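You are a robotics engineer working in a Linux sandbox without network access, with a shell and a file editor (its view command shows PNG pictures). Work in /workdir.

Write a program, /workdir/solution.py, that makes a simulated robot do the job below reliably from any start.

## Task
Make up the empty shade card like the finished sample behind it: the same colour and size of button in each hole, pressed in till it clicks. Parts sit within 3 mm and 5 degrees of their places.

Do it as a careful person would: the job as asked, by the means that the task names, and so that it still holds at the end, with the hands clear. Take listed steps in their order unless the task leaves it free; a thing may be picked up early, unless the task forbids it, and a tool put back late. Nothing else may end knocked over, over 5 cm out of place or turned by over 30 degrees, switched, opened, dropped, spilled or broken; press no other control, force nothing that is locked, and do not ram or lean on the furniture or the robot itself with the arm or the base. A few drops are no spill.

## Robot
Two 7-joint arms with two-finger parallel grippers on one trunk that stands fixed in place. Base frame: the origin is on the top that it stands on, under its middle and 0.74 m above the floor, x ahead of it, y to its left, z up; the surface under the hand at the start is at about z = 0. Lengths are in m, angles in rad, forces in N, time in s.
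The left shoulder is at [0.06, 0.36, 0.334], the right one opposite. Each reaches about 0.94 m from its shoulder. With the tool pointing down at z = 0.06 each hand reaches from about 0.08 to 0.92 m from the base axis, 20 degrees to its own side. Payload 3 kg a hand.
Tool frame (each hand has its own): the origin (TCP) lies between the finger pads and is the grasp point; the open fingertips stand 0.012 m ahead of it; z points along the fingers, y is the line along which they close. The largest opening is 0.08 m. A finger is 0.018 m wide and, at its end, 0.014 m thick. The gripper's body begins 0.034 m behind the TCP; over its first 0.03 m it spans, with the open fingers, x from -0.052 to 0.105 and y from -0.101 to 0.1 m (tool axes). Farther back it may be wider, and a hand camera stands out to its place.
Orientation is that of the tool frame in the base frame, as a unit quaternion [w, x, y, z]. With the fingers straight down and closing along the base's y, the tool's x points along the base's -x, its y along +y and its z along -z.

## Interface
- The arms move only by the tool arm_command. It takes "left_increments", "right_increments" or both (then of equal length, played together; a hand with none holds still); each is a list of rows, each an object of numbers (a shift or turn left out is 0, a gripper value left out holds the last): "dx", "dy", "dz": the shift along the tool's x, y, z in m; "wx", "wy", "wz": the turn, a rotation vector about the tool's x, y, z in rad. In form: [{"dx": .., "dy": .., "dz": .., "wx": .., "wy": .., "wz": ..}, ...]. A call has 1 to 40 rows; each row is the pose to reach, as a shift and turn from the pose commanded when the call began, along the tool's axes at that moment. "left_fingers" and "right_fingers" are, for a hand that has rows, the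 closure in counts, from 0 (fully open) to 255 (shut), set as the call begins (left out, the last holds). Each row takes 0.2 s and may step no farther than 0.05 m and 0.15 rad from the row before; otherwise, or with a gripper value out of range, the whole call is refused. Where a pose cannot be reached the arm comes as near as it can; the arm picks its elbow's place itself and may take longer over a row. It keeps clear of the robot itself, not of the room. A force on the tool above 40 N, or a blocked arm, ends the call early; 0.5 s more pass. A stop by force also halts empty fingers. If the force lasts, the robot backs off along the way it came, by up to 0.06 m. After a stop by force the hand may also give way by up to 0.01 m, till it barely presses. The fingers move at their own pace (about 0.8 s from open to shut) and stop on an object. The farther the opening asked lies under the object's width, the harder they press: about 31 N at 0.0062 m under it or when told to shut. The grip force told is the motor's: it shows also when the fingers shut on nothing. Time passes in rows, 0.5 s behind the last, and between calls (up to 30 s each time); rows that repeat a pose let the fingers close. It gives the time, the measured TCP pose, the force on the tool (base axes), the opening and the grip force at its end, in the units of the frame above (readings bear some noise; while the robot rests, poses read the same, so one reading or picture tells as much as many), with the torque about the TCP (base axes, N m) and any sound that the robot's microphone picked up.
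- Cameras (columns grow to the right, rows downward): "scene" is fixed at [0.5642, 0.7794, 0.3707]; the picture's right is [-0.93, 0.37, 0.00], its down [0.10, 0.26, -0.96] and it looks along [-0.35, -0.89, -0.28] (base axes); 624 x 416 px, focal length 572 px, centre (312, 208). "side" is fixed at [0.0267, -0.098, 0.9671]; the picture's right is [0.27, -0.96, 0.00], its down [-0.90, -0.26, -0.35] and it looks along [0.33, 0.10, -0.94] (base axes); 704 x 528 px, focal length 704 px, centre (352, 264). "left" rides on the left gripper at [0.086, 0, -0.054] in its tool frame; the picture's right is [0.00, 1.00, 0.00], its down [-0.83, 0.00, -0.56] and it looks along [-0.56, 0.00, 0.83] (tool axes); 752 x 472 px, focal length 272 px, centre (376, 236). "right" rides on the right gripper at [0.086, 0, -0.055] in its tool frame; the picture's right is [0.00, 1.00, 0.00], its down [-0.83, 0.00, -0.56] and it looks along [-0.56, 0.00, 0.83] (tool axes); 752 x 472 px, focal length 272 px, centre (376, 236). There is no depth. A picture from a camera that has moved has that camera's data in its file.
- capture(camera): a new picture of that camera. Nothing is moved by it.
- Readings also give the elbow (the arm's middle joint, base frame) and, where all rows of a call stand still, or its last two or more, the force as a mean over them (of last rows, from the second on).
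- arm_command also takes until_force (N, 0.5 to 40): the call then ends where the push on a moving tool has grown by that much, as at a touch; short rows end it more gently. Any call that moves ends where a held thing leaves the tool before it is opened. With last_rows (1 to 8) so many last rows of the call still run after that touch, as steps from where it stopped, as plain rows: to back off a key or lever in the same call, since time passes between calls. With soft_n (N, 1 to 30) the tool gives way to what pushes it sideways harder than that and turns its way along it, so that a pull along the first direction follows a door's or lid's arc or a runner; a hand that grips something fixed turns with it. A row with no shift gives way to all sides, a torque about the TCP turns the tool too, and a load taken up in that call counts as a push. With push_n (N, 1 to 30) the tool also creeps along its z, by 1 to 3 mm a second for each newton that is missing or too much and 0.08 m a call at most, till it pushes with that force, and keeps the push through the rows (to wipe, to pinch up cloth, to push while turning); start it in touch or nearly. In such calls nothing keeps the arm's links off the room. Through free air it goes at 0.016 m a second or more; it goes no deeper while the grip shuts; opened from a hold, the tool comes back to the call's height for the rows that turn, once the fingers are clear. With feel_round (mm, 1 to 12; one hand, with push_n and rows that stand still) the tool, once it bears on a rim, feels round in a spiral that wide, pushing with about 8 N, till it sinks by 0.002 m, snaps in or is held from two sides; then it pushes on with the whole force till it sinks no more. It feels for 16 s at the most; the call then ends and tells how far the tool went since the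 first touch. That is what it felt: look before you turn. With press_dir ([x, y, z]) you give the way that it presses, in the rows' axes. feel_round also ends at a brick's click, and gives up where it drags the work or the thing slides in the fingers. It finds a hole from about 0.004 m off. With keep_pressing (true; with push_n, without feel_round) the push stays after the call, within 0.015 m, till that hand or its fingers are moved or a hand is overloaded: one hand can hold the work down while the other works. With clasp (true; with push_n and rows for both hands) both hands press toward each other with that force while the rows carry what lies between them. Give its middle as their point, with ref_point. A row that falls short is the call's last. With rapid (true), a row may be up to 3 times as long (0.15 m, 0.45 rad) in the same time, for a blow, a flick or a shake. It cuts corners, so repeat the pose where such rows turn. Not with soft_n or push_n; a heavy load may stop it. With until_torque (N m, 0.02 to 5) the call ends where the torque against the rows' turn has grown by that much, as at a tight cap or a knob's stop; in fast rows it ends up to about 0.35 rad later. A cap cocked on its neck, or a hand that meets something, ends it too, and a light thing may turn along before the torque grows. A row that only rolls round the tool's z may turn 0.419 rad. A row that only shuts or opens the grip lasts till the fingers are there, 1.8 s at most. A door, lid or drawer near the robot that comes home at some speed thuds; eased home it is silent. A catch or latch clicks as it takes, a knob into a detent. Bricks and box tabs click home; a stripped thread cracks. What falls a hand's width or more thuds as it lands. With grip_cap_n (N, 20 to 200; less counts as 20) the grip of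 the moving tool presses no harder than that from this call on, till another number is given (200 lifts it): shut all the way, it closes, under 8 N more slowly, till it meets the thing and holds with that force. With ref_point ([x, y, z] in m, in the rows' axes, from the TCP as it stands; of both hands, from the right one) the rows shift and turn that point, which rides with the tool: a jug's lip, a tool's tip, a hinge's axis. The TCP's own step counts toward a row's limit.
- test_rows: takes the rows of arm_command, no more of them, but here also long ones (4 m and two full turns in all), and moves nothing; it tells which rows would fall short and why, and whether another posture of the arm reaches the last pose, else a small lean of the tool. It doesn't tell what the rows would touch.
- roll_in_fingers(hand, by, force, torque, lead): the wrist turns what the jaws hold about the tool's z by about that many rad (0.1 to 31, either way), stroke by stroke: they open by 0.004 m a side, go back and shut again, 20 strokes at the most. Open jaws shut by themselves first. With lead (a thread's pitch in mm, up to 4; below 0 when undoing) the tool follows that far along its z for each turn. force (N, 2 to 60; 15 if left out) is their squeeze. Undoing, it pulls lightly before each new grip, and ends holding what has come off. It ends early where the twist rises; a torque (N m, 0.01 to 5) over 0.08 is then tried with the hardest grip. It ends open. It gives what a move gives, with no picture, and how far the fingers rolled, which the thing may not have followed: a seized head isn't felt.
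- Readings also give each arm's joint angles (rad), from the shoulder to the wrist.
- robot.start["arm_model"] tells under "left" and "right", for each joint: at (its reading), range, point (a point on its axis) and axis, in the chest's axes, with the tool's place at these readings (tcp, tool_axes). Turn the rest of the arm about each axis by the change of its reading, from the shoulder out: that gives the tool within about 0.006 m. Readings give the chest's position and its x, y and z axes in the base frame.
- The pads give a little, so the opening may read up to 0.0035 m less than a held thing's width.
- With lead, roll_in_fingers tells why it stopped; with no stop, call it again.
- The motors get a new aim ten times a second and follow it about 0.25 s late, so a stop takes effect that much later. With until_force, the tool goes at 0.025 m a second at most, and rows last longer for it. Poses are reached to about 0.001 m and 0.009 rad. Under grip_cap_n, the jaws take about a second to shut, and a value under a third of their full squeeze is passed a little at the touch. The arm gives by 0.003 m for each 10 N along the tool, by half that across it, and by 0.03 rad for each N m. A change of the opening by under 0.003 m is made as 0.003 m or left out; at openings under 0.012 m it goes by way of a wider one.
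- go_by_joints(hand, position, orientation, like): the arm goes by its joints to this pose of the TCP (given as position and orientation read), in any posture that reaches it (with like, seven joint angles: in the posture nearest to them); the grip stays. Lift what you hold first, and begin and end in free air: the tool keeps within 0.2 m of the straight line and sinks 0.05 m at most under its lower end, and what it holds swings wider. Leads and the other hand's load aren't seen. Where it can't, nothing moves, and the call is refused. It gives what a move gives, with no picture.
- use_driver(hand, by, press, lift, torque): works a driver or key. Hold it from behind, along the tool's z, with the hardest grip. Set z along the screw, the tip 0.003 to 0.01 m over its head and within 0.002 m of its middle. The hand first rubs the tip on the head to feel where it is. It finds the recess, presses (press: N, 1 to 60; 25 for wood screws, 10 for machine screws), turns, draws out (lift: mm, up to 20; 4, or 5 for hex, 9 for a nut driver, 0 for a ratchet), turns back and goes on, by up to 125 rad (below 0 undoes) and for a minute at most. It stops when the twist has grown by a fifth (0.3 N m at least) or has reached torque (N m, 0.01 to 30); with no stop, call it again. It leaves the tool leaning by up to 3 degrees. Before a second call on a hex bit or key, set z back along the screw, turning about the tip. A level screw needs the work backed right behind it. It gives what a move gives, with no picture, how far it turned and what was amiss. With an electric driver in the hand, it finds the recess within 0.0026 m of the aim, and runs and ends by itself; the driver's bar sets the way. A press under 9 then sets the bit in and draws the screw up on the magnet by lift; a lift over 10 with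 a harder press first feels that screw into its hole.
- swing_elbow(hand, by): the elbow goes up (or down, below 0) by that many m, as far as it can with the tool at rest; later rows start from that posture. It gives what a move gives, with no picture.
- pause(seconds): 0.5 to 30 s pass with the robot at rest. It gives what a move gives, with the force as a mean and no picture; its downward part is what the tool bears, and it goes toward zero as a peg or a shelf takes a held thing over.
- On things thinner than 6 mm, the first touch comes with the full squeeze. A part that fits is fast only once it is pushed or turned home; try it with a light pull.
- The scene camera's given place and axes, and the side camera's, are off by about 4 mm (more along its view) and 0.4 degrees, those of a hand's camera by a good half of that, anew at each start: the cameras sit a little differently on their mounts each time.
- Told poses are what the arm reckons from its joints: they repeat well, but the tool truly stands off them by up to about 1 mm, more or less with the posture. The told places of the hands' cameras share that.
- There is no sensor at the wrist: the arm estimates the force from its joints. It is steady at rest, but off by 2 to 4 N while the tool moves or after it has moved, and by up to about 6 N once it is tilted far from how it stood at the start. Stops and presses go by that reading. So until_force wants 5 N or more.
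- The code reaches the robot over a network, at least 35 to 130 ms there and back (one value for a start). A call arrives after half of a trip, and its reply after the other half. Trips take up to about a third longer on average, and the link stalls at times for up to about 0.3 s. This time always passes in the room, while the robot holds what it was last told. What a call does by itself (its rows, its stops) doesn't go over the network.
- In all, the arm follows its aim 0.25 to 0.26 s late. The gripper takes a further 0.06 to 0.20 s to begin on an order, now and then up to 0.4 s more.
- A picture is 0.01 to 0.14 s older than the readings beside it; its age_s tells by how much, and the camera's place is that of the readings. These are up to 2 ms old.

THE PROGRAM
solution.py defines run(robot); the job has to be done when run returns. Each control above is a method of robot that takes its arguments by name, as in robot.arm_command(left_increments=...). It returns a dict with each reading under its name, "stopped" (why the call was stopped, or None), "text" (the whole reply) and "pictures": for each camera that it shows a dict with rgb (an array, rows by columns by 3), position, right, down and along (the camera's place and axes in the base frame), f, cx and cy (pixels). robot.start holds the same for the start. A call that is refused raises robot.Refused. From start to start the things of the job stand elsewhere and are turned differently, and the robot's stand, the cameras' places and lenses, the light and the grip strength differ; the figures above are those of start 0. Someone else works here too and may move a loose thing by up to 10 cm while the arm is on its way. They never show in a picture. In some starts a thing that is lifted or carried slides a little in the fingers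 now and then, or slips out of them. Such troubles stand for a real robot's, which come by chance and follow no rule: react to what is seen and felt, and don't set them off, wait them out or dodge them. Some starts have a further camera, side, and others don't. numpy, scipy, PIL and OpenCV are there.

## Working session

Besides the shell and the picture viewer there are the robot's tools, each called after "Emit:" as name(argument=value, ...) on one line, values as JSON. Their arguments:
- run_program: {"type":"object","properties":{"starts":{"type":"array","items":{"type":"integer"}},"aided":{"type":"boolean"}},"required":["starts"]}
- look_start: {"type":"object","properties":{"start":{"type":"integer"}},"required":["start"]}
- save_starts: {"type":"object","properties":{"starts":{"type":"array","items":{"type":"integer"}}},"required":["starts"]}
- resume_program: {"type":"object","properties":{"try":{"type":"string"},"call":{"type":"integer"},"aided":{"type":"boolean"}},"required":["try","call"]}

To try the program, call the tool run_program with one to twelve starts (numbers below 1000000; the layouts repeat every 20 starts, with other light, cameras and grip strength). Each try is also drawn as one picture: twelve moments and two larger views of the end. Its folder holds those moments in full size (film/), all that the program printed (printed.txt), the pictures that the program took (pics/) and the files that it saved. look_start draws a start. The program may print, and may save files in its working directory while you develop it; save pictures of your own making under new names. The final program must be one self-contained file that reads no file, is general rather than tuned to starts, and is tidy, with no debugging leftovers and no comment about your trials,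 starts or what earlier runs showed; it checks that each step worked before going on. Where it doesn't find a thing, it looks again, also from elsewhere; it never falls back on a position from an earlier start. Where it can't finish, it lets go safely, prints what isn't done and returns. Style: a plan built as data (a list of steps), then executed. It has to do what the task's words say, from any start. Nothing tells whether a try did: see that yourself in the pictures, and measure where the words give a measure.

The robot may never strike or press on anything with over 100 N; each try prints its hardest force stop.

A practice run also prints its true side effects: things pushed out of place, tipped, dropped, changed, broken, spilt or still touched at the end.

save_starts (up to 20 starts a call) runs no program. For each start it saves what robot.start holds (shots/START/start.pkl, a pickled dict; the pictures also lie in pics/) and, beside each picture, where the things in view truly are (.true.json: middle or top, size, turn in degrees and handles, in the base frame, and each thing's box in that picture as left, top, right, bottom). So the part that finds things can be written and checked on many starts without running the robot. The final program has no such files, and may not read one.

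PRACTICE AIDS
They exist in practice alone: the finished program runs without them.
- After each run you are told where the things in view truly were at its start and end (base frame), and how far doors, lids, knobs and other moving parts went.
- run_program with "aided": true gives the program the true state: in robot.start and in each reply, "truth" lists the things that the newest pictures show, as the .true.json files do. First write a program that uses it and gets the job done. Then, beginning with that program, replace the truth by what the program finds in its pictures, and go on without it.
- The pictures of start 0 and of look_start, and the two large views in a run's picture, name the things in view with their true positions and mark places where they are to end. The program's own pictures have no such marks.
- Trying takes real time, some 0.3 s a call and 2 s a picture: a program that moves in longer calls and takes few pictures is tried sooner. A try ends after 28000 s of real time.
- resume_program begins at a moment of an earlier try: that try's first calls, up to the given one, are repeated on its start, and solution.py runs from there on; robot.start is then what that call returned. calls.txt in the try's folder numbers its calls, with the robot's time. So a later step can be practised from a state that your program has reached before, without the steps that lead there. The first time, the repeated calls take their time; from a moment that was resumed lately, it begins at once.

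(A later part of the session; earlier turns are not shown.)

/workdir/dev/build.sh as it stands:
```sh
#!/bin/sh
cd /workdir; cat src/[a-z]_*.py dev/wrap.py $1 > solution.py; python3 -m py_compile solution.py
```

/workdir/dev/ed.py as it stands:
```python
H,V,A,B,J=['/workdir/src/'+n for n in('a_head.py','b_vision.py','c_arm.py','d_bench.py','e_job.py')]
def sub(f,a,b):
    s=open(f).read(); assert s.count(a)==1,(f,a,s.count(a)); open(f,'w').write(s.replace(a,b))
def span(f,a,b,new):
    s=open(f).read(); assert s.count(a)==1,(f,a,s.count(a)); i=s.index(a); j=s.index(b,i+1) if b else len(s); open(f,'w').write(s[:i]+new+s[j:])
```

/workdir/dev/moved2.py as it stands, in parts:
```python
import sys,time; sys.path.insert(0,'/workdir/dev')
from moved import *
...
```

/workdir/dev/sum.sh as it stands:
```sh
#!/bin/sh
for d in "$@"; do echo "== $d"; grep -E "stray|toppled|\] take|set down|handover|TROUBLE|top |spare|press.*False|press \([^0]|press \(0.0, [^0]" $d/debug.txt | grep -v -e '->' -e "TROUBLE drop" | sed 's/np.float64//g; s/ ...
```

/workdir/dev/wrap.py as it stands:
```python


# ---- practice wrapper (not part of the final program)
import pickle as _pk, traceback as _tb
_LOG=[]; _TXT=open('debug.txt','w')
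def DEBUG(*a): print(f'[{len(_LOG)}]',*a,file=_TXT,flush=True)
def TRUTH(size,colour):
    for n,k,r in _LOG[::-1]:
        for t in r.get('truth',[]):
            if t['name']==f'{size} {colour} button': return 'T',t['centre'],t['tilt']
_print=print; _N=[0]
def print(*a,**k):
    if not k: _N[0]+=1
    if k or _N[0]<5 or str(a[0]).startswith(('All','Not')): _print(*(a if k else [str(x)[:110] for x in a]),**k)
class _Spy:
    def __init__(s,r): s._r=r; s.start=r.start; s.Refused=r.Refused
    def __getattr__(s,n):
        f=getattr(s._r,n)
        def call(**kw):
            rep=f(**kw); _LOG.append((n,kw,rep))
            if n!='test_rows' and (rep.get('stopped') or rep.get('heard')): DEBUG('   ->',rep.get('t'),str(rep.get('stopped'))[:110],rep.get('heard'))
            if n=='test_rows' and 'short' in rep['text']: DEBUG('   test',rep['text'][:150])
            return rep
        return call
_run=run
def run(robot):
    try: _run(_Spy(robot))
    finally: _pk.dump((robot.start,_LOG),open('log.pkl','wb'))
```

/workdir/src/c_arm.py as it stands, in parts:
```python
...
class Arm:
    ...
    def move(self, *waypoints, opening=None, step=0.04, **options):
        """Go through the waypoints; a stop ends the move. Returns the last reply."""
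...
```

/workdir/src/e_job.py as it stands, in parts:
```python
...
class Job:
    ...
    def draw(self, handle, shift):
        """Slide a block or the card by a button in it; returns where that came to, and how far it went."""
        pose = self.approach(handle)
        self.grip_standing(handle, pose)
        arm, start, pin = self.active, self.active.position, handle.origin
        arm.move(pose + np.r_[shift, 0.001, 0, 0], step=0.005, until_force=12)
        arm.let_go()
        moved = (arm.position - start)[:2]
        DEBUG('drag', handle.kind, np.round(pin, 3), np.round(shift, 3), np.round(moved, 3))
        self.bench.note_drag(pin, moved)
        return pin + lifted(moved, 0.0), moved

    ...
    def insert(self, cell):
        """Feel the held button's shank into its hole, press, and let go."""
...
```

```bash
cd /workdir && grep -v -e '->' runs/022_start114/debug.txt | grep -v -E "empty_hand|rims|\] card|\] load" | cut -c1-150 | sed 's/np.float64//g; s/array//' | tail -52
```

```text
[118] seen right [ 0.45 -0.26  0.03  0.69  0.  ] pink 0.018 [-0.7  0.3 -0. ]
[124] eyelet [0.19 0.05 0.03 0.96 0.  ] [1.5 0.2]
[126] press (0.0, 0.0) [-0.3  0.1 -0.3] False
[127] STEP fill (2,)
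[131] seen right [0.28 0.24 0.02 1.22 0.  ] purple 0.018 [ 0.5  0.4 -0. ]
[137] eyelet [ 0.2  -0.05  0.03  0.55  0.  ] [-0.7 -0. ]
[139] press (0.0, 0.0) [-0.3 -0.2 -0.1] True
[140] STEP fill (8,)
[144] seen right [ 0.2  -0.    0.03  0.76  0.  ] teal 0.018 [0.1 0.1 0. ]
[149] drag ('small', 'teal') [ 0.195 -0.002  0.014] [0.07 0.  ] [0.007 0.   ]
[156] TROUBLE the pink button is out of reach
[156] STEP fill (8,)
[159] seen right [ 0.2  -0.    0.03  0.74  0.  ] teal 0.018 [-0.8  1.1 -0. ]
[164] drag ('small', 'teal') [ 0.202 -0.001  0.014] [0.06 0.  ] [ 0.04 -0.  ]
[174] seen right [0.24 0.16 0.02 1.24 0.  ] pink 0.028 [ 0.5 -0.2 -0. ]
[178]    test right hand would fall short: row 5, 6 (row 5: the arm would meet the robot's body; short by 0.005 m and 0.07 rad; another posture of the
[179]    test right hand would fall short: row 7, 8 (row 7: the arm would meet the robot's body; short by 0.005 m and 0.0 rad; another posture of the 
[180]    test right hand would fall short: row 7 (row 7: the arm would meet the robot's body; short by 0.005 m and 0.0 rad; another posture of the arm
[181]    test right hand would fall short: row 6 (row 6: the arm would meet the robot's body; short by 0.034 m and 0.0 rad; another posture of the arm
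[182]    test right hand would fall short: row 7 (row 7: the arm would meet the robot's body; short by 0.005 m and 0.0 rad; another posture of the arm
[183]    test right hand would fall short: row 7 (row 7: the arm would meet the robot's body; short by 0.005 m and 0.0 rad; another posture of the arm
[184]    test right hand would fall short: row 6 (row 6: the arm would meet the robot's body; short by 0.033 m and 0.0 rad; another posture of the arm
[185]    test right hand would fall short: row 7 (row 7: the arm would meet the robot's body; short by 0.006 m and 0.0 rad; another posture of the arm
[189] eyelet [0.15 0.05 0.03 3.16 0.  ] [0.2 0.8]
[191] press (0.0, 0.0) [-0.3 -0.4 -0.4] True
[192] STEP fill (9,)
[196] seen right [ 0.24 -0.    0.03  1.1   0.  ] teal 0.018 [-0.7 -0.3 -0. ]
[201] drag ('small', 'teal') [ 0.24  -0.001  0.014] [0.02 0.  ] [0.02 0.  ]
[208] seen right [0.12 0.19 0.02 1.92 0.  ] teal 0.028 [ 1.3 -0.5 -0. ]
[214] eyelet [ 0.17 -0.    0.03  3.08  0.  ] [0.2 1.1]
[216] press (0.0, 0.0) [ 0.3 -0.5 -0.2] True
[217] STEP fill (10,)
[221] seen right [0.23 0.22 0.02 1.74 0.  ] purple 0.028 [ 0.8 -0.6 -0. ]
[227] eyelet [ 0.17 -0.05  0.03  2.44  0.  ] [-0.8  0.1]
[229] press (0.0, 0.0) [-0.1 -0.3 -0.1] True
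[230] STEP fill (4,)
[234] seen right [0.14 0.13 0.02 1.57 0.  ] pink 0.023 [0.6 0.1 0. ]
[240] eyelet [0.21 0.05 0.03 0.91 0.  ] [ 0.8 -0. ]
[242] press (0.0, 0.0) [-0.1  0.  -0.8] True
[243] STEP fill (5,)
[250] seen left [ 0.28 -0.24  0.02 -1.22  0.  ] teal 0.023 [-0.2 -0.7 -0. ]
[256] eyelet [ 0.21  0.    0.03 -0.87  0.  ] [-0.8 -1.4]
[258] press (0.0, 0.0) [-0.3  0.6 -0. ] True
[259] STEP put_things_back ()
[263] seen left [ 0.26 -0.    0.03 -1.07  0.  ] teal 0.018 [-0.3  2.7 -0. ]
[268] drag ('small', 'teal') [0.259 0.001 0.014] [-0.02 -0.  ] [-0.021  0.001]
[272] seen left [ 0.24 -0.    0.03 -1.11  0.  ] teal 0.018 [-0.4  3.4 -0. ]
[277] drag ('small', 'teal') [0.238 0.003 0.014] [-0.04  0.  ] [-0.04   0.001]
[281] seen left [ 0.2   0.    0.03 -0.75  0.  ] teal 0.018 [ 0.6  0.3 -0. ]
[286] drag ('small', 'teal') [0.2   0.001 0.014] [-0.007 -0.   ] [-0.007 -0.001]
[286] STEP inspect ()
[293] STEP clear_hands ()
```

View /workdir/runs/022_start114/film.png

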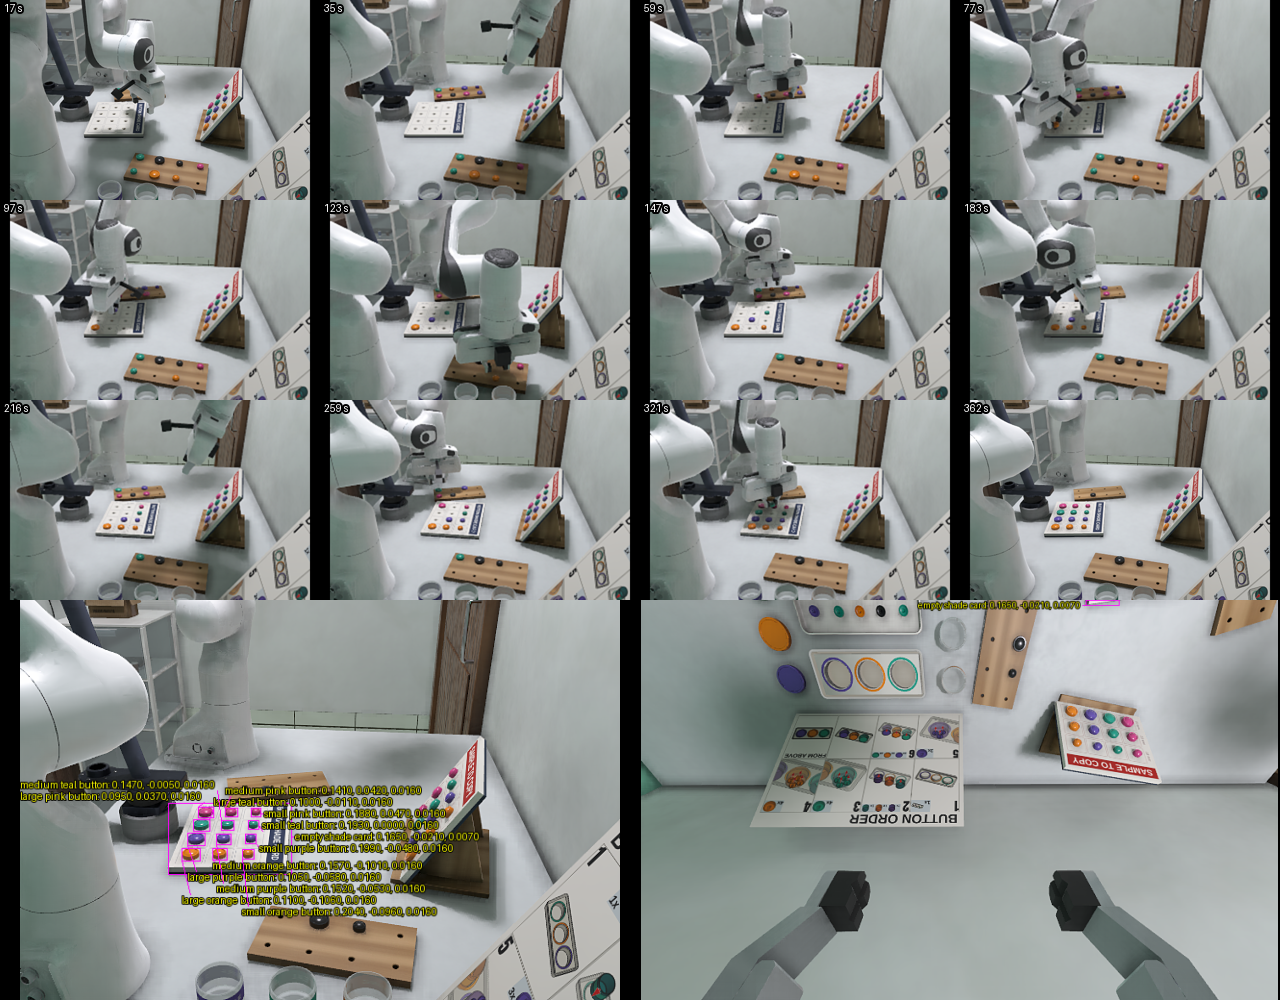

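```bash
cd /workdir && python3 - <<'EOF'
import pickle
s,l=pickle.load(open('runs/022_start114/log.pkl','rb'))
for i in (144,145,146,147,148,160,161,162,163,198,199,200,273,274,275,276):
    n,k,r=l[i]; h='right' if i<250 else 'left'
    print(i,r['t'],r[h+'_position'],r[h+'_contact_force'],r[h+'_ft_torque'],r[h+'_width'],str(r['stopped'])[:120],r.get('heard'))
EOF
```

```text
144 192.2 [0.1956, -0.0018, 0.0445] [-0.1, 1.1, 0.2] [-0.04, -0.02, 0.12] 0.0257 None None
145 193.5 [0.1958, -0.0019, 0.027] [-0.8, 0.3, 0.6] [-0.11, -0.1, -0.06] 0.0257 None None
146 194.8 [0.1956, -0.0016, 0.0272] [0.2, 0.9, 0.6] [-0.12, -0.04, 0.02] 0.0168 None None
147 196.1 [0.2042, -0.0025, 0.0271] [0.5, 0.1, 0.0] [0.09, -0.06, 0.02] 0.0168 stopped in row 4 (right hand): the force on the tool changed by as much as was asked; the commanded pose now lies on the None
148 197.4 [0.203, -0.0014, 0.027] [-1.1, 0.1, -0.4] [-0.09, -0.08, 0.0] 0.0218 None None
160 208.2 [0.2021, -0.0006, 0.0273] [-0.2, -1.8, -1.4] [0.21, -0.07, 0.03] 0.0261 None None
161 209.0 [0.2017, -0.0009, 0.0274] [1.7, -0.8, -1.8] [0.09, 0.05, 0.05] 0.0168 None None
162 211.7 [0.2423, -0.0013, 0.0272] [-0.4, -0.5, -1.8] [0.08, -0.3, -0.07] 0.0168 stopped in row 10 (right hand): the force on the tool changed by as much as was asked; the commanded pose now lies on th None
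163 212.9 [0.2418, -0.0014, 0.0269] [-1.0, -1.3, -1.5] [0.19, -0.08, -0.11] 0.0218 None None
198 246.0 [0.2405, -0.0006, 0.0272] [0.1, 0.1, -0.9] [0.02, -0.03, 0.06] 0.0168 None None
199 248.4 [0.2605, -0.0006, 0.0283] [-1.4, 0.8, -0.7] [-0.13, -0.17, -0.08] 0.0168 None None
200 250.4 [0.2605, -0.0006, 0.0281] [-1.7, -0.2, -0.7] [-0.09, -0.15, -0.01] 0.0226 None None
273 338.4 [0.238, 0.0032, 0.0266] [0.5, 0.2, 0.7] [-0.03, 0.21, 0.02] 0.0257 None None
274 340.4 [0.2379, 0.0023, 0.028] [-0.7, 0.1, -0.6] [0.05, 0.15, -0.05] 0.0164 None None
275 342.8 [0.1981, 0.0035, 0.028] [1.0, -1.2, -1.2] [0.17, 0.19, 0.06] 0.0168 None None
276 344.8 [0.1984, 0.0035, 0.0279] [-0.9, 0.2, -0.2] [-0.02, 0.09, 0.0] 0.0218 None None
```

```bash
cd /workdir && python3 - <<'EOF'
import sys; sys.path.insert(0,'/workdir/dev')
from ed import *
sub(J,'''        arm.move(pose + np.r_[shift, 0.001, 0, 0], step=0.005, until_force=12)
''','''        for _ in range(4):
            if not arm.move(pose + np.r_[shift, 0.001, 0, 0], step=0.005, until_force=12)["stopped"]:
                break
''')
EOF
cat dev/x_drop.py; sh dev/build.sh dev/x_drop.py
```

```text
_line_up=Job.line_up; _dropped=set(); _rng=[None]
def _drop_line_up(self,cell):
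    arm=self.active; load=arm.load; b=self.bench
    if _rng[0] is None: _rng[0]=np.random.default_rng(int(abs(arm.mount[0])*1e8))
    if cell not in _dropped:
        _dropped.add(cell)
        goal=raised(b.poses_for(arm,b.hole(cell),load.offset,load.lean,.03)[0][1],HOVER)
        route=next(b.routes(arm,goal,.03)); P=between(arm.pose,route,.01,.1); k=int(_rng[0].integers(3,len(P)))
        arm.go(*P[1:3],*P[3:k:4],P[k]); arm.load=None
        arm.move(*P[k+4::4],goal,opening=SIZES[load.size]+.004); arm.move(goal)
        DEBUG('FORCED DROP',np.round(P[k],2))
        raise Trouble('drop')
    return _line_up(self,cell)
Job.line_up=_drop_line_up
```

Emit:
run_program(starts=[93,96], aided=true)

```text
start 93: the program ran to its end; ended at 783 s after 762 calls; force stops 0; side effects: none; picture: runs/023_start93/film.png
truly, at the start (base frame, m): empty shade card middle [0.306, -0.041, 0.007], turned -78.0 degrees; large teal button middle [0.145, 0.195, 0.014], turned 100.0 degrees; medium orange button middle [0.201, 0.205, 0.014], turned 100.0 degrees; large purple button middle [0.256, 0.215, 0.014], turned 100.0 degrees; small purple button middle [0.311, 0.225, 0.014], turned 100.0 degrees; medium pink button middle [0.156, 0.138, 0.014], turned 100.0 degrees; large pink button middle [0.266, 0.158, 0.014], turned 100.0 degrees; medium purple button middle [0.321, 0.168, 0.014], turned 100.0 degrees; medium teal button middle [0.229, -0.215, 0.014], turned 91.0 degrees; small pink button middle [0.397, -0.212, 0.014], turned 91.0 degrees; small teal button middle [0.23, -0.273, 0.014], turned 91.0 degrees; large orange button middle [0.286, -0.272, 0.014], turned 91.0 degrees; small orange button middle [0.342, -0.271, 0.014], turned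 91.0 degrees; orange button pot middle [0.455, -0.39, 0.021], turned -90.0 degrees; finished sample card middle [0.552, 0.024, 0.091], turned -92.0 degrees; teal button pot middle [0.37, -0.39, 0.021], turned -90.0 degrees
truly, at the end (base frame, m): empty shade card middle [0.306, -0.042, 0.007], turned -78.0 degrees; large teal button middle [0.24, -0.037, 0.016], turned 120.0 degrees; medium orange button middle [0.305, -0.121, 0.016], turned -149.0 degrees; large purple button middle [0.25, -0.084, 0.016], turned 50.0 degrees; small purple button middle [0.342, -0.065, 0.016], turned 29.0 degrees; medium pink button middle [0.103, 0.103, 0.009], turned -53.0 degrees; large pink button middle [0.23, 0.01, 0.016], turned 81.0 degrees; medium purple button middle [0.296, -0.074, 0.016], turned 78.0 degrees; medium teal button middle [0.286, -0.027, 0.016], turned 138.0 degrees; small pink button middle [0.322, 0.029, 0.016], turned 70.0 degrees; small teal button middle [0.332, -0.018, 0.016], turned 118.0 degrees; large orange button middle [0.259, -0.131, 0.016], turned 88.0 degrees; small orange button middle [0.351, -0.112, 0.016], turned 149.0 degrees
fill: drop
fill: drop
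fill: drop
fill: drop
Not pressed in: the medium pink button

start 96: the program ran to its end; ended at 687 s after 664 calls; force stops 0; side effects: none; picture: runs/023_start96/film.png
truly, at the start (base frame, m): empty shade card middle [0.323, -0.063, 0.007], turned -3.0 degrees; large teal button middle [0.157, 0.153, 0.014], turned 119.0 degrees; medium orange button middle [0.206, 0.18, 0.014], turned 119.0 degrees; large purple button middle [0.255, 0.208, 0.014], turned 119.0 degrees; small purple button middle [0.304, 0.235, 0.014], turned 119.0 degrees; medium pink button middle [0.186, 0.102, 0.014], turned 119.0 degrees; large pink button middle [0.283, 0.157, 0.014], turned 119.0 degrees; medium purple button middle [0.332, 0.184, 0.014], turned 119.0 degrees; medium teal button middle [0.277, -0.259, 0.014], turned 98.0 degrees; small pink button middle [0.443, -0.235, 0.014], turned 98.0 degrees; small teal button middle [0.285, -0.317, 0.014], turned 98.0 degrees; large orange button middle [0.341, -0.308, 0.014], turned 98.0 degrees; small orange button middle [0.396, -0.3, 0.014], turned 98.0 degrees; orange button pot middle [0.455, -0.39, 0.021], turned -90.0 degrees; small black button middle [0.388, -0.243, 0.014], turned 98.0 degrees; teal button pot middle [0.37, -0.39, 0.021], turned -90.0 degrees
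truly, at the end (base frame, m): empty shade card middle [0.321, -0.064, 0.007], turned -3.0 degrees; large teal button middle [0.3, -0.127, 0.016], turned 79.0 degrees; medium orange button middle [0.398, -0.085, 0.016], turned 131.0 degrees; large purple button middle [0.347, -0.13, 0.016], turned -152.0 degrees; small purple button middle [0.353, -0.036, 0.016], turned 115.0 degrees; medium pink button middle [0.254, -0.077, 0.016], turned 51.0 degrees; large pink button middle [0.252, -0.124, 0.016], turned 118.0 degrees; medium purple button middle [0.35, -0.083, 0.016], turned 96.0 degrees; medium teal button middle [0.302, -0.08, 0.016], turned 109.0 degrees; small pink button middle [0.257, -0.031, 0.016], turned 151.0 degrees; small teal button middle [0.305, -0.033, 0.016], turned 120.0 degrees; large orange button middle [0.395, -0.132, 0.016], turned 59.0 degrees; small orange button middle [0.401, -0.038, 0.016], turned 97.0 degrees
fill: drop
fill: drop
fill: drop
fill: drop
All twelve buttons clicked home.
```

```bash
cd /workdir && awk '/STEP fill \(4,/{f=1} /STEP empty/{f=0} f' runs/023_start93/debug.txt | grep -v -e '->' | cut -c1-170 | sed 's/np.float64//g; s/array//' | head -40
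```

```text
[483] STEP fill (4,)
[487] rims [0.34] 23.2
[487] seen right [0.15 0.14 0.02 1.39 0.  ] pink 0.023 [ 0.6  0.3 -0. ]
[493] FORCED DROP [0.16 0.13 0.06 1.37 0.  ]
[493] TROUBLE drop
[493] STEP fill (4,)
[508]    option 1.06 0.44 [0.07 0.12] 16 1.75 22.7
[508]    option 0.44 0.44 [] 164 -1.37 22.7
[508]    option 1.06 0.44 [0.06 0.12] 16 1.57 22.7
[508]    option 0.44 0.44 [] 164 -1.36 22.7
[508]    option 1.04 0.44 [0.06 0.14] 16 1.56 22.7
[508]    option 0.46 0.46 [] 165 -0.95 22.6
[508]    option 1.03 0.44 [0.07 0.14] 16 1.76 22.7
[508]    option 0.45 0.45 [] 163 -1.6 22.7
[508]    option 1.49 1.01 [0.07 0.24] 30 -1.63 22.4
[508]    option 1.02 0.44 [0.07 0.15] 15 1.82 22.6
[508] stray [0.186 0.078 0.01 ] (([0.185 , 0.0785, 0.0103]), 164, (-1.37), (0.0227)) ('T', [0.135, 0.094, 0.009], 180)
[513] take 0.0 25.2
[514] TROUBLE the fingers missed the pink button
[514] STEP fill (4,)
[527] stray [0.101 0.102 0.008] None ('T', [0.103, 0.103, 0.009], 180)
[533] TROUBLE the medium pink button is not in sight
[533] STEP fill (4,)
[545] stray [0.1   0.102 0.008] None ('T', [0.103, 0.103, 0.009], 180)
[551] TROUBLE the medium pink button is not in sight
[551] STEP fill (4,)
[563] stray [0.1   0.103 0.006] None ('T', [0.103, 0.103, 0.009], 180)
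[569] TROUBLE the medium pink button is not in sight
[569] STEP fill (4,)
[581] stray [0.101 0.103 0.008] None ('T', [0.103, 0.103, 0.009], 180)
[587] TROUBLE the medium pink button is not in sight
[651] STEP fill (4,)
[661] stray [0.1   0.102 0.006] None ('T', [0.103, 0.103, 0.009], 180)
[667] TROUBLE the medium pink button is not in sight
[667] STEP fill (4,)
[679] stray [0.102 0.102 0.008] None ('T', [0.103, 0.103, 0.009], 180)
[685] TROUBLE the medium pink button is not in sight
[685] STEP fill (4,)
[697] stray [0.101 0.103 0.008] None ('T', [0.103, 0.103, 0.009], 180)
[703] TROUBLE the medium pink button is not in sight
```

```bash
cd /workdir && sh dev/build.sh && mkdir -p bak/v6 && cp src/* bak/v6/ && ls runs/020_start127/film | head -40
```

```text
00_0s.png
01_20s.png
02_37s.png
03_57s.png
04_74s.png
05_91s.png
06_115s.png
07_140s.png
08_166s.png
09_198s.png
10_236s.png
11_275s.png
```

Emit:
run_program(starts=[300,301,302,303,304,305,306,307,308,309])

```text
start 300: the program ran to its end; ended at 248 s after 204 calls; force stops 0; side effects: none; picture: runs/024_start300/film.png
truly, at the start (base frame, m): empty shade card middle [0.296, -0.038, 0.007], turned -94.0 degrees; large teal button middle [0.305, 0.259, 0.014], turned 67.0 degrees; medium orange button middle [0.357, 0.237, 0.014], turned 67.0 degrees; large purple button middle [0.408, 0.215, 0.014], turned 67.0 degrees; small purple button middle [0.46, 0.193, 0.014], turned 67.0 degrees; medium pink button middle [0.283, 0.206, 0.014], turned 67.0 degrees; large pink button middle [0.385, 0.161, 0.014], turned 67.0 degrees; medium purple button middle [0.437, 0.139, 0.014], turned 67.0 degrees; medium teal button middle [0.2, -0.208, 0.014], turned 76.0 degrees; small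 pink button middle [0.363, -0.248, 0.014], turned 76.0 degrees; small teal button middle [0.186, -0.264, 0.014], turned 76.0 degrees; large orange button middle [0.24, -0.277, 0.014], turned 76.0 degrees; small orange button middle [0.295, -0.291, 0.014], turned 76.0 degrees; orange button pot middle [0.455, -0.39, 0.021], turned -90.0 degrees; teal button pot middle [0.37, -0.39, 0.021], turned -90.0 degrees; finished sample card middle [0.556, -0.082, 0.091], turned -99.0 degrees
truly, at the end (base frame, m): empty shade card middle [0.296, -0.038, 0.007], turned -94.0 degrees; large teal button middle [0.233, -0.016, 0.016], turned 53.0 degrees; medium orange button middle [0.273, -0.115, 0.016], turned 32.0 degrees; large purple button middle [0.23, -0.064, 0.016], turned 29.0 degrees; small purple button middle [0.323, -0.07, 0.016], turned 30.0 degrees; medium pink button middle [0.283, 0.029, 0.016], turned 50.0 degrees; large pink button middle [0.236, 0.032, 0.016], turned 36.0 degrees; medium purple button middle [0.277, -0.067, 0.016], turned 43.0 degrees; medium teal button middle [0.28, -0.019, 0.016], turned 178.0 degrees; small pink button middle [0.33, 0.025, 0.016], turned 122.0 degrees; small teal button middle [0.327, -0.023, 0.016], turned 168.0 degrees; large orange button middle [0.226, -0.112, 0.016], turned 148.0 degrees; small orange button middle [0.32, -0.118, 0.016], turned 85.0 degrees
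All twelve buttons clicked home.

start 301: the program ran to its end; ended at 238 s after 210 calls; force stops 0; side effects: none; picture: runs/024_start301/film.png
truly, at the start (base frame, m): empty shade card middle [0.287, -0.004, 0.007], turned -79.0 degrees; large teal button middle [0.255, 0.248, 0.014], turned 91.0 degrees; medium orange button middle [0.311, 0.25, 0.014], turned 91.0 degrees; large purple button middle [0.367, 0.251, 0.014], turned 91.0 degrees; small purple button middle [0.423, 0.252, 0.014], turned 91.0 degrees; medium pink button middle [0.256, 0.19, 0.014], turned 91.0 degrees; large pink button middle [0.368, 0.193, 0.014], turned 91.0 degrees; medium purple button middle [0.424, 0.194, 0.014], turned 91.0 degrees; medium teal button middle [0.24, -0.176, 0.014], turned 87.0 degrees; small pink button middle [0.408, -0.184, 0.014], turned 87.0 degrees; small teal button middle [0.238, -0.234, 0.014], turned 87.0 degrees; large orange button middle [0.294, -0.237, 0.014], turned 87.0 degrees; small orange button middle [0.35, -0.239, 0.014], turned 87.0 degrees; finished sample card middle [0.581, 0.061, 0.091], turned -64.0 degrees; orange button pot middle [0.455, -0.34, 0.021], turned -90.0 degrees; button block middle [0.339, 0.221, 0.006], turned -89.0 degrees
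truly, at the end (base frame, m): empty shade card middle [0.289, -0.005, 0.007], turned -79.0 degrees; large teal button middle [0.223, 0.0, 0.016], turned 34.0 degrees; medium orange button middle [0.288, -0.085, 0.016], turned 69.0 degrees; large purple button middle [0.233, -0.047, 0.016], turned 61.0 degrees; small purple button middle [0.325, -0.028, 0.016], turned 49.0 degrees; medium pink button middle [0.26, 0.057, 0.016], turned 85.0 degrees; large pink button middle [0.213, 0.047, 0.016], turned 82.0 degrees; medium purple button middle [0.279, -0.037, 0.016], turned 54.0 degrees; medium teal button middle [0.269, 0.01, 0.016], turned 100.0 degrees; small pink button middle [0.306, 0.066, 0.016], turned 95.0 degrees; small teal button middle [0.315, 0.019, 0.016], turned 142.0 degrees; large orange button middle [0.242, -0.094, 0.016], turned 88.0 degrees; small orange button middle [0.334, -0.075, 0.016], turned 92.0 degrees
All twelve buttons clicked home.

start 302: the program ran to its end; ended at 304 s after 329 calls; force stops 0; side effects: none; picture: runs/024_start302/film.png
truly, at the start (base frame, m): empty shade card middle [0.269, -0.046, 0.007], turned -165.0 degrees; large teal button middle [0.271, 0.262, 0.014], turned 65.0 degrees; medium orange button middle [0.322, 0.238, 0.014], turned 65.0 degrees; large purple button middle [0.373, 0.214, 0.014], turned 65.0 degrees; small purple button middle [0.423, 0.19, 0.014], turned 65.0 degrees; medium pink button middle [0.247, 0.209, 0.014], turned 65.0 degrees; large pink button middle [0.348, 0.161, 0.014], turned 65.0 degrees; medium purple button middle [0.398, 0.137, 0.014], turned 65.0 degrees; medium teal button middle [0.246, -0.24, 0.014], turned 86.0 degrees; small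 pink button middle [0.413, -0.251, 0.014], turned 86.0 degrees; small teal button middle [0.242, -0.297, 0.014], turned 86.0 degrees; large orange button middle [0.297, -0.301, 0.014], turned 86.0 degrees; small orange button middle [0.353, -0.305, 0.014], turned 86.0 degrees; orange button pot middle [0.455, -0.39, 0.021], turned -90.0 degrees; finished sample card middle [0.571, -0.013, 0.091], turned -80.0 degrees; teal button pot middle [0.37, -0.39, 0.021], turned -90.0 degrees
truly, at the end (base frame, m): empty shade card middle [0.187, -0.017, 0.007], turned -167.0 degrees; large teal button middle [0.189, 0.05, 0.016], turned 15.0 degrees; medium orange button middle [0.107, -0.018, 0.016], turned -88.0 degrees; large purple button middle [0.143, 0.039, 0.016], turned 49.0 degrees; small purple button middle [0.164, -0.053, 0.016], turned -108.0 degrees; medium pink button middle [0.247, 0.015, 0.016], turned 40.0 degrees; large pink button middle [0.236, 0.061, 0.016], turned 39.0 degrees; medium purple button middle [0.153, -0.007, 0.016], turned 32.0 degrees; medium teal button middle [0.2, 0.004, 0.016], turned 142.0 degrees; small pink button middle [0.258, -0.031, 0.016], turned 83.0 degrees; small teal button middle [0.211, -0.042, 0.016], turned 169.0 degrees; large orange button middle [0.096, 0.028, 0.016], turned -20.0 degrees; small orange button middle [0.118, -0.064, 0.016], turned 96.0 degrees
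calibrate: the card's eyelets are not where they were expected
fill: the teal button is out of reach
fill: the teal button is out of reach
fill: the teal button is out of reach
All twelve buttons clicked home.

start 303: the program ran to its end; ended at 247 s after 217 calls; force stops 0; side effects: none; picture: runs/024_start303/film.png
truly, at the start (base frame, m): empty shade card middle [0.315, -0.052, 0.007], turned 98.0 degrees; large teal button middle [0.214, 0.2, 0.014], turned 82.0 degrees; medium orange button middle [0.269, 0.192, 0.014], turned 82.0 degrees; large purple button middle [0.325, 0.184, 0.014], turned 82.0 degrees; small purple button middle [0.38, 0.176, 0.014], turned 82.0 degrees; medium pink button middle [0.206, 0.142, 0.014], turned 82.0 degrees; large pink button middle [0.317, 0.127, 0.014], turned 82.0 degrees; medium purple button middle [0.372, 0.119, 0.014], turned 82.0 degrees; medium teal button middle [0.346, -0.236, 0.014], turned 85.0 degrees; small pink button middle [0.513, -0.251, 0.014], turned 85.0 degrees; small teal button middle [0.341, -0.294, 0.014], turned 85.0 degrees; large orange button middle [0.396, -0.299, 0.014], turned 85.0 degrees; small orange button middle [0.452, -0.304, 0.014], turned 85.0 degrees; orange button pot middle [0.455, -0.39, 0.021], turned -90.0 degrees; small black button middle [0.458, -0.246, 0.014], turned 85.0 degrees; button block middle [0.427, -0.273, 0.006], turned -95.0 degrees
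truly, at the end (base frame, m): empty shade card middle [0.317, -0.053, 0.007], turned 98.0 degrees; large teal button middle [0.383, -0.062, 0.016], turned 32.0 degrees; medium orange button middle [0.322, 0.026, 0.016], turned 68.0 degrees; large purple button middle [0.376, -0.015, 0.016], turned 66.0 degrees; small purple button middle [0.283, -0.028, 0.016], turned 51.0 degrees; medium pink button middle [0.343, -0.116, 0.016], turned 49.0 degrees; large pink button middle [0.389, -0.11, 0.016], turned 95.0 degrees; medium purple button middle [0.329, -0.021, 0.016], turned 73.0 degrees; medium teal button middle [0.336, -0.069, 0.016], turned 92.0 degrees; small pink button middle [0.296, -0.123, 0.016], turned 83.0 degrees; small teal button middle [0.29, -0.075, 0.016], turned 89.0 degrees; large orange button middle [0.369, 0.033, 0.016], turned 110.0 degrees; small orange button middle [0.276, 0.02, 0.016], turned 119.0 degrees
All twelve buttons clicked home.

start 304: the program ran to its end; ended at 232 s after 200 calls; force stops 0; side effects: none; picture: runs/024_start304/film.png
truly, at the start (base frame, m): empty shade card middle [0.353, -0.052, 0.007], turned -92.0 degrees; large teal button middle [0.223, 0.18, 0.014], turned 114.0 degrees; medium orange button middle [0.274, 0.203, 0.014], turned 114.0 degrees; large purple button middle [0.325, 0.226, 0.014], turned 114.0 degrees; small purple button middle [0.376, 0.249, 0.014], turned 114.0 degrees; medium pink button middle [0.247, 0.127, 0.014], turned 114.0 degrees; large pink button middle [0.349, 0.173, 0.014], turned 114.0 degrees; medium purple button middle [0.4, 0.196, 0.014], turned 114.0 degrees; medium teal button middle [0.314, -0.213, 0.014], turned 92.0 degrees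; small pink button middle [0.482, -0.207, 0.014], turned 92.0 degrees; small teal button middle [0.317, -0.271, 0.014], turned 92.0 degrees; large orange button middle [0.373, -0.269, 0.014], turned 92.0 degrees; small orange button middle [0.429, -0.267, 0.014], turned 92.0 degrees; orange button pot middle [0.455, -0.39, 0.021], turned -90.0 degrees; small black button middle [0.426, -0.209, 0.014], turned 92.0 degrees; button block middle [0.399, -0.239, 0.006], turned -88.0 degrees
truly, at the end (base frame, m): empty shade card middle [0.352, -0.052, 0.007], turned -92.0 degrees; large teal button middle [0.289, -0.032, 0.016], turned 112.0 degrees; medium orange button middle [0.332, -0.13, 0.016], turned 86.0 degrees; large purple button middle [0.287, -0.08, 0.016], turned 82.0 degrees; small purple button middle [0.381, -0.083, 0.016], turned 89.0 degrees; medium pink button middle [0.337, 0.014, 0.016], turned 116.0 degrees; large pink button middle [0.29, 0.016, 0.016], turned 91.0 degrees; medium purple button middle [0.334, -0.082, 0.016], turned 92.0 degrees; medium teal button middle [0.336, -0.034, 0.016], turned 104.0 degrees; small pink button middle [0.384, 0.013, 0.016], turned 151.0 degrees; small teal button middle [0.383, -0.035, 0.016], turned 136.0 degrees; large orange button middle [0.285, -0.128, 0.016], turned 91.0 degrees; small orange button middle [0.379, -0.131, 0.016], turned 95.0 degrees
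All twelve buttons clicked home.

start 305: the program ran to its end; ended at 242 s after 206 calls; force stops 0; side effects: none; picture: runs/024_start305/film.png
truly, at the start (base frame, m): empty shade card middle [0.263, -0.071, 0.007], turned -90.0 degrees; large teal button middle [0.143, 0.151, 0.014], turned 101.0 degrees; medium orange button middle [0.198, 0.162, 0.014], turned 101.0 degrees; large purple button middle [0.253, 0.172, 0.014], turned 101.0 degrees; small purple button middle [0.308, 0.183, 0.014], turned 101.0 degrees; medium pink button middle [0.154, 0.094, 0.014], turned 101.0 degrees; large pink button middle [0.264, 0.116, 0.014], turned 101.0 degrees; medium purple button middle [0.319, 0.126, 0.014], turned 101.0 degrees; medium teal button middle [0.266, -0.245, 0.014], turned 96.0 degrees; small pink button middle [0.433, -0.226, 0.014], turned 96.0 degrees; small teal button middle [0.273, -0.303, 0.014], turned 96.0 degrees; large orange button middle [0.329, -0.296, 0.014], turned 96.0 degrees; small orange button middle [0.384, -0.29, 0.014], turned 96.0 degrees; finished sample card middle [0.529, -0.058, 0.091], turned -97.0 degrees; orange button pot middle [0.405, -0.39, 0.021], turned -90.0 degrees; small black button middle [0.378, -0.233, 0.014], turned 96.0 degrees
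truly, at the end (base frame, m): empty shade card middle [0.263, -0.073, 0.007], turned -90.0 degrees; large teal button middle [0.199, -0.055, 0.016], turned 137.0 degrees; medium orange button middle [0.246, -0.151, 0.016], turned 74.0 degrees; large purple button middle [0.199, -0.103, 0.016], turned 85.0 degrees; small purple button middle [0.293, -0.104, 0.016], turned 74.0 degrees; medium pink button middle [0.246, -0.007, 0.016], turned -175.0 degrees; large pink button middle [0.199, -0.007, 0.016], turned 108.0 degrees; medium purple button middle [0.246, -0.103, 0.016], turned 76.0 degrees; medium teal button middle [0.246, -0.055, 0.016], turned 93.0 degrees; small pink button middle [0.293, -0.008, 0.016], turned 133.0 degrees; small teal button middle [0.293, -0.056, 0.016], turned 158.0 degrees; large orange button middle [0.199, -0.151, 0.016], turned 90.0 degrees; small orange button middle [0.293, -0.152, 0.016], turned 94.0 degrees
All twelve buttons clicked home.

start 306: the program ran to its end; ended at 300 s after 266 calls; force stops 0; side effects: none; picture: runs/024_start306/film.png
truly, at the start (base frame, m): empty shade card middle [0.298, -0.038, 0.007], turned -91.0 degrees; large teal button middle [0.295, 0.223, 0.014], turned 79.0 degrees; medium orange button middle [0.35, 0.212, 0.014], turned 79.0 degrees; large purple button middle [0.405, 0.201, 0.014], turned 79.0 degrees; small purple button middle [0.46, 0.191, 0.014], turned 79.0 degrees; medium pink button middle [0.284, 0.166, 0.014], turned 79.0 degrees; large pink button middle [0.394, 0.144, 0.014], turned 79.0 degrees; medium purple button middle [0.449, 0.134, 0.014], turned 79.0 degrees; medium teal button middle [0.157, -0.214, 0.014], turned 99.0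 degrees; small pink button middle [0.323, -0.189, 0.014], turned 99.0 degrees; small teal button middle [0.166, -0.271, 0.014], turned 99.0 degrees; large orange button middle [0.221, -0.263, 0.014], turned 99.0 degrees; small orange button middle [0.276, -0.254, 0.014], turned 99.0 degrees; orange button pot middle [0.455, -0.39, 0.021], turned -90.0 degrees; teal button pot middle [0.37, -0.39, 0.021], turned -90.0 degrees; finished sample card middle [0.566, -0.108, 0.091], turned -97.0 degrees
truly, at the end (base frame, m): empty shade card middle [0.297, -0.04, 0.007], turned -91.0 degrees; large teal button middle [0.234, -0.021, 0.016], turned 65.0 degrees; medium orange button middle [0.279, -0.117, 0.016], turned 49.0 degrees; large purple button middle [0.233, -0.069, 0.016], turned 35.0 degrees; small purple button middle [0.327, -0.07, 0.016], turned 43.0 degrees; medium pink button middle [0.281, 0.026, 0.016], turned 64.0 degrees; large pink button middle [0.234, 0.027, 0.016], turned 49.0 degrees; medium purple button middle [0.28, -0.069, 0.016], turned 55.0 degrees; medium teal button middle [0.281, -0.021, 0.016], turned 162.0 degrees; small pink button middle [0.328, 0.026, 0.016], turned 112.0 degrees; small teal button middle [0.328, -0.022, 0.016], turned 177.0 degrees; large orange button middle [0.232, -0.117, 0.016], turned 171.0 degrees; small orange button middle [0.326, -0.118, 0.016], turned 108.0 degrees
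All twelve buttons clicked home.

start 307: the program ran to its end; ended at 265 s after 238 calls; force stops 0; side effects: none; picture: runs/024_start307/film.png
truly, at the start (base frame, m): empty shade card middle [0.297, -0.054, 0.007], turned -85.0 degrees; large teal button middle [0.327, 0.212, 0.014], turned 76.0 degrees; medium orange button middle [0.381, 0.198, 0.014], turned 76.0 degrees; large purple button middle [0.436, 0.184, 0.014], turned 76.0 degrees; small purple button middle [0.49, 0.17, 0.014], turned 76.0 degrees; medium pink button middle [0.313, 0.156, 0.014], turned 76.0 degrees; large pink button middle [0.421, 0.128, 0.014], turned 76.0 degrees; medium purple button middle [0.475, 0.114, 0.014], turned 76.0 degrees; medium teal button middle [0.168, -0.234, 0.014], turned 90.0 degrees; small pink button middle [0.336, -0.234, 0.014], turned 90.0 degrees; small teal button middle [0.167, -0.292, 0.014], turned 90.0 degrees; large orange button middle [0.223, -0.292, 0.014], turned 90.0 degrees; small orange button middle [0.279, -0.292, 0.014], turned 90.0 degrees; orange button pot middle [0.455, -0.39, 0.021], turned -90.0 degrees; finished sample card middle [0.553, -0.086, 0.091], turned -90.0 degrees; leaflet middle [0.629, -0.58, 0.133], turned -90.0 degrees
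truly, at the end (base frame, m): empty shade card middle [0.298, -0.055, 0.007], turned -86.0 degrees; large teal button middle [0.233, -0.042, 0.016], turned 46.0 degrees; medium orange button middle [0.287, -0.134, 0.016], turned 54.0 degrees; large purple button middle [0.237, -0.089, 0.016], turned 32.0 degrees; small purple button middle [0.33, -0.082, 0.016], turned 41.0 degrees; medium pink button middle [0.276, 0.01, 0.016], turned 65.0 degrees; large pink button middle [0.229, 0.006, 0.016], turned 43.0 degrees; medium purple button middle [0.284, -0.086, 0.016], turned 77.0 degrees; medium teal button middle [0.28, -0.038, 0.016], turned -140.0 degrees; small pink button middle [0.323, 0.014, 0.016], turned 101.0 degrees; small teal button middle [0.327, -0.034, 0.016], turned 176.0 degrees; large orange button middle [0.24, -0.137, 0.016], turned 173.0 degrees; small orange button middle [0.334, -0.13, 0.016], turned 101.0 degrees
All twelve buttons clicked home.

start 308: the program ran to its end; ended at 236 s after 200 calls; force stops 0; side effects: none; picture: runs/024_start308/film.png
truly, at the start (base frame, m): empty shade card middle [0.311, 0.003, 0.007], turned -98.0 degrees; large teal button middle [0.182, 0.267, 0.014], turned 95.0 degrees; medium orange button middle [0.238, 0.272, 0.014], turned 95.0 degrees; large purple button middle [0.293, 0.278, 0.014], turned 95.0 degrees; small purple button middle [0.349, 0.283, 0.014], turned 95.0 degrees; medium pink button middle [0.187, 0.209, 0.014], turned 95.0 degrees; large pink button middle [0.299, 0.22, 0.014], turned 95.0 degrees; medium purple button middle [0.354, 0.225, 0.014], turned 95.0 degrees; medium teal button middle [0.211, -0.21, 0.014], turned 101.0 degrees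; small pink button middle [0.376, -0.179, 0.014], turned 101.0 degrees; small teal button middle [0.222, -0.267, 0.014], turned 101.0 degrees; large orange button middle [0.277, -0.257, 0.014], turned 101.0 degrees; small orange button middle [0.332, -0.246, 0.014], turned 101.0 degrees; finished sample card middle [0.551, 0.001, 0.091], turned -74.0 degrees; orange button pot middle [0.455, -0.34, 0.021], turned -90.0 degrees; teal button pot middle [0.37, -0.34, 0.021], turned -90.0 degrees
truly, at the end (base frame, m): empty shade card middle [0.31, 0.003, 0.007], turned -98.0 degrees; large teal button middle [0.249, 0.029, 0.016], turned -14.0 degrees; medium orange button middle [0.283, -0.072, 0.016], turned -5.0 degrees; large purple button middle [0.243, -0.019, 0.016], turned 69.0 degrees; small purple button middle [0.336, -0.031, 0.016], turned 56.0 degrees; medium pink button middle [0.302, 0.07, 0.016], turned -9.0 degrees; large pink button middle [0.256, 0.077, 0.016], turned 68.0 degrees; medium purple button middle [0.29, -0.025, 0.016], turned 61.0 degrees; medium teal button middle [0.296, 0.023, 0.016], turned -154.0 degrees; small pink button middle [0.349, 0.064, 0.016], turned 132.0 degrees; small teal button middle [0.343, 0.017, 0.016], turned -131.0 degrees; large orange button middle [0.237, -0.066, 0.016], turned 103.0 degrees; small orange button middle [0.33, -0.079, 0.016], turned 108.0 degrees
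All twelve buttons clicked home.

start 309: the program ran to its end; ended at 285 s after 235 calls; force stops 0; side effects: none; picture: runs/024_start309/film.png
truly, at the start (base frame, m): empty shade card middle [0.28, -0.011, 0.007], turned 93.0 degrees; large teal button middle [0.173, 0.206, 0.014], turned 88.0 degrees; medium orange button middle [0.229, 0.204, 0.014], turned 88.0 degrees; large purple button middle [0.285, 0.202, 0.014], turned 88.0 degrees; small purple button middle [0.341, 0.2, 0.014], turned 88.0 degrees; medium pink button middle [0.171, 0.148, 0.014], turned 88.0 degrees; large pink button middle [0.283, 0.144, 0.014], turned 88.0 degrees; medium purple button middle [0.339, 0.142, 0.014], turned 88.0 degrees; medium teal button middle [0.151, -0.178, 0.014], turned 78.0 degrees; small pink button middle [0.315, -0.213, 0.014], turned 78.0 degrees; small teal button middle [0.139, -0.235, 0.014], turned 78.0 degrees; large orange button middle [0.193, -0.247, 0.014], turned 78.0 degrees; small orange button middle [0.248, -0.258, 0.014], turned 78.0 degrees; finished sample card middle [0.533, -0.025, 0.091], turned -93.0 degrees; orange button pot middle [0.405, -0.34, 0.021], turned -90.0 degrees; teal button pot middle [0.32, -0.34, 0.021], turned -90.0 degrees
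truly, at the end (base frame, m): empty shade card middle [0.28, -0.011, 0.007], turned 92.0 degrees; large teal button middle [0.345, -0.026, 0.016], turned 7.0 degrees; medium orange button middle [0.294, 0.067, 0.016], turned 61.0 degrees; large purple button middle [0.343, 0.022, 0.016], turned 82.0 degrees; small purple button middle [0.249, 0.017, 0.016], turned 57.0 degrees; medium pink button middle [0.3, -0.076, 0.016], turned 61.0 degrees; large pink button middle [0.347, -0.074, 0.016], turned 101.0 degrees; medium purple button middle [0.296, 0.019, 0.016], turned 79.0 degrees; medium teal button middle [0.298, -0.028, 0.016], turned 117.0 degrees; small pink button middle [0.253, -0.078, 0.016], turned 78.0 degrees; small teal button middle [0.251, -0.031, 0.016], turned 120.0 degrees; large orange button middle [0.341, 0.069, 0.016], turned 161.0 degrees; small orange button middle [0.247, 0.065, 0.016], turned 129.0 degrees
All twelve buttons clicked home.
```

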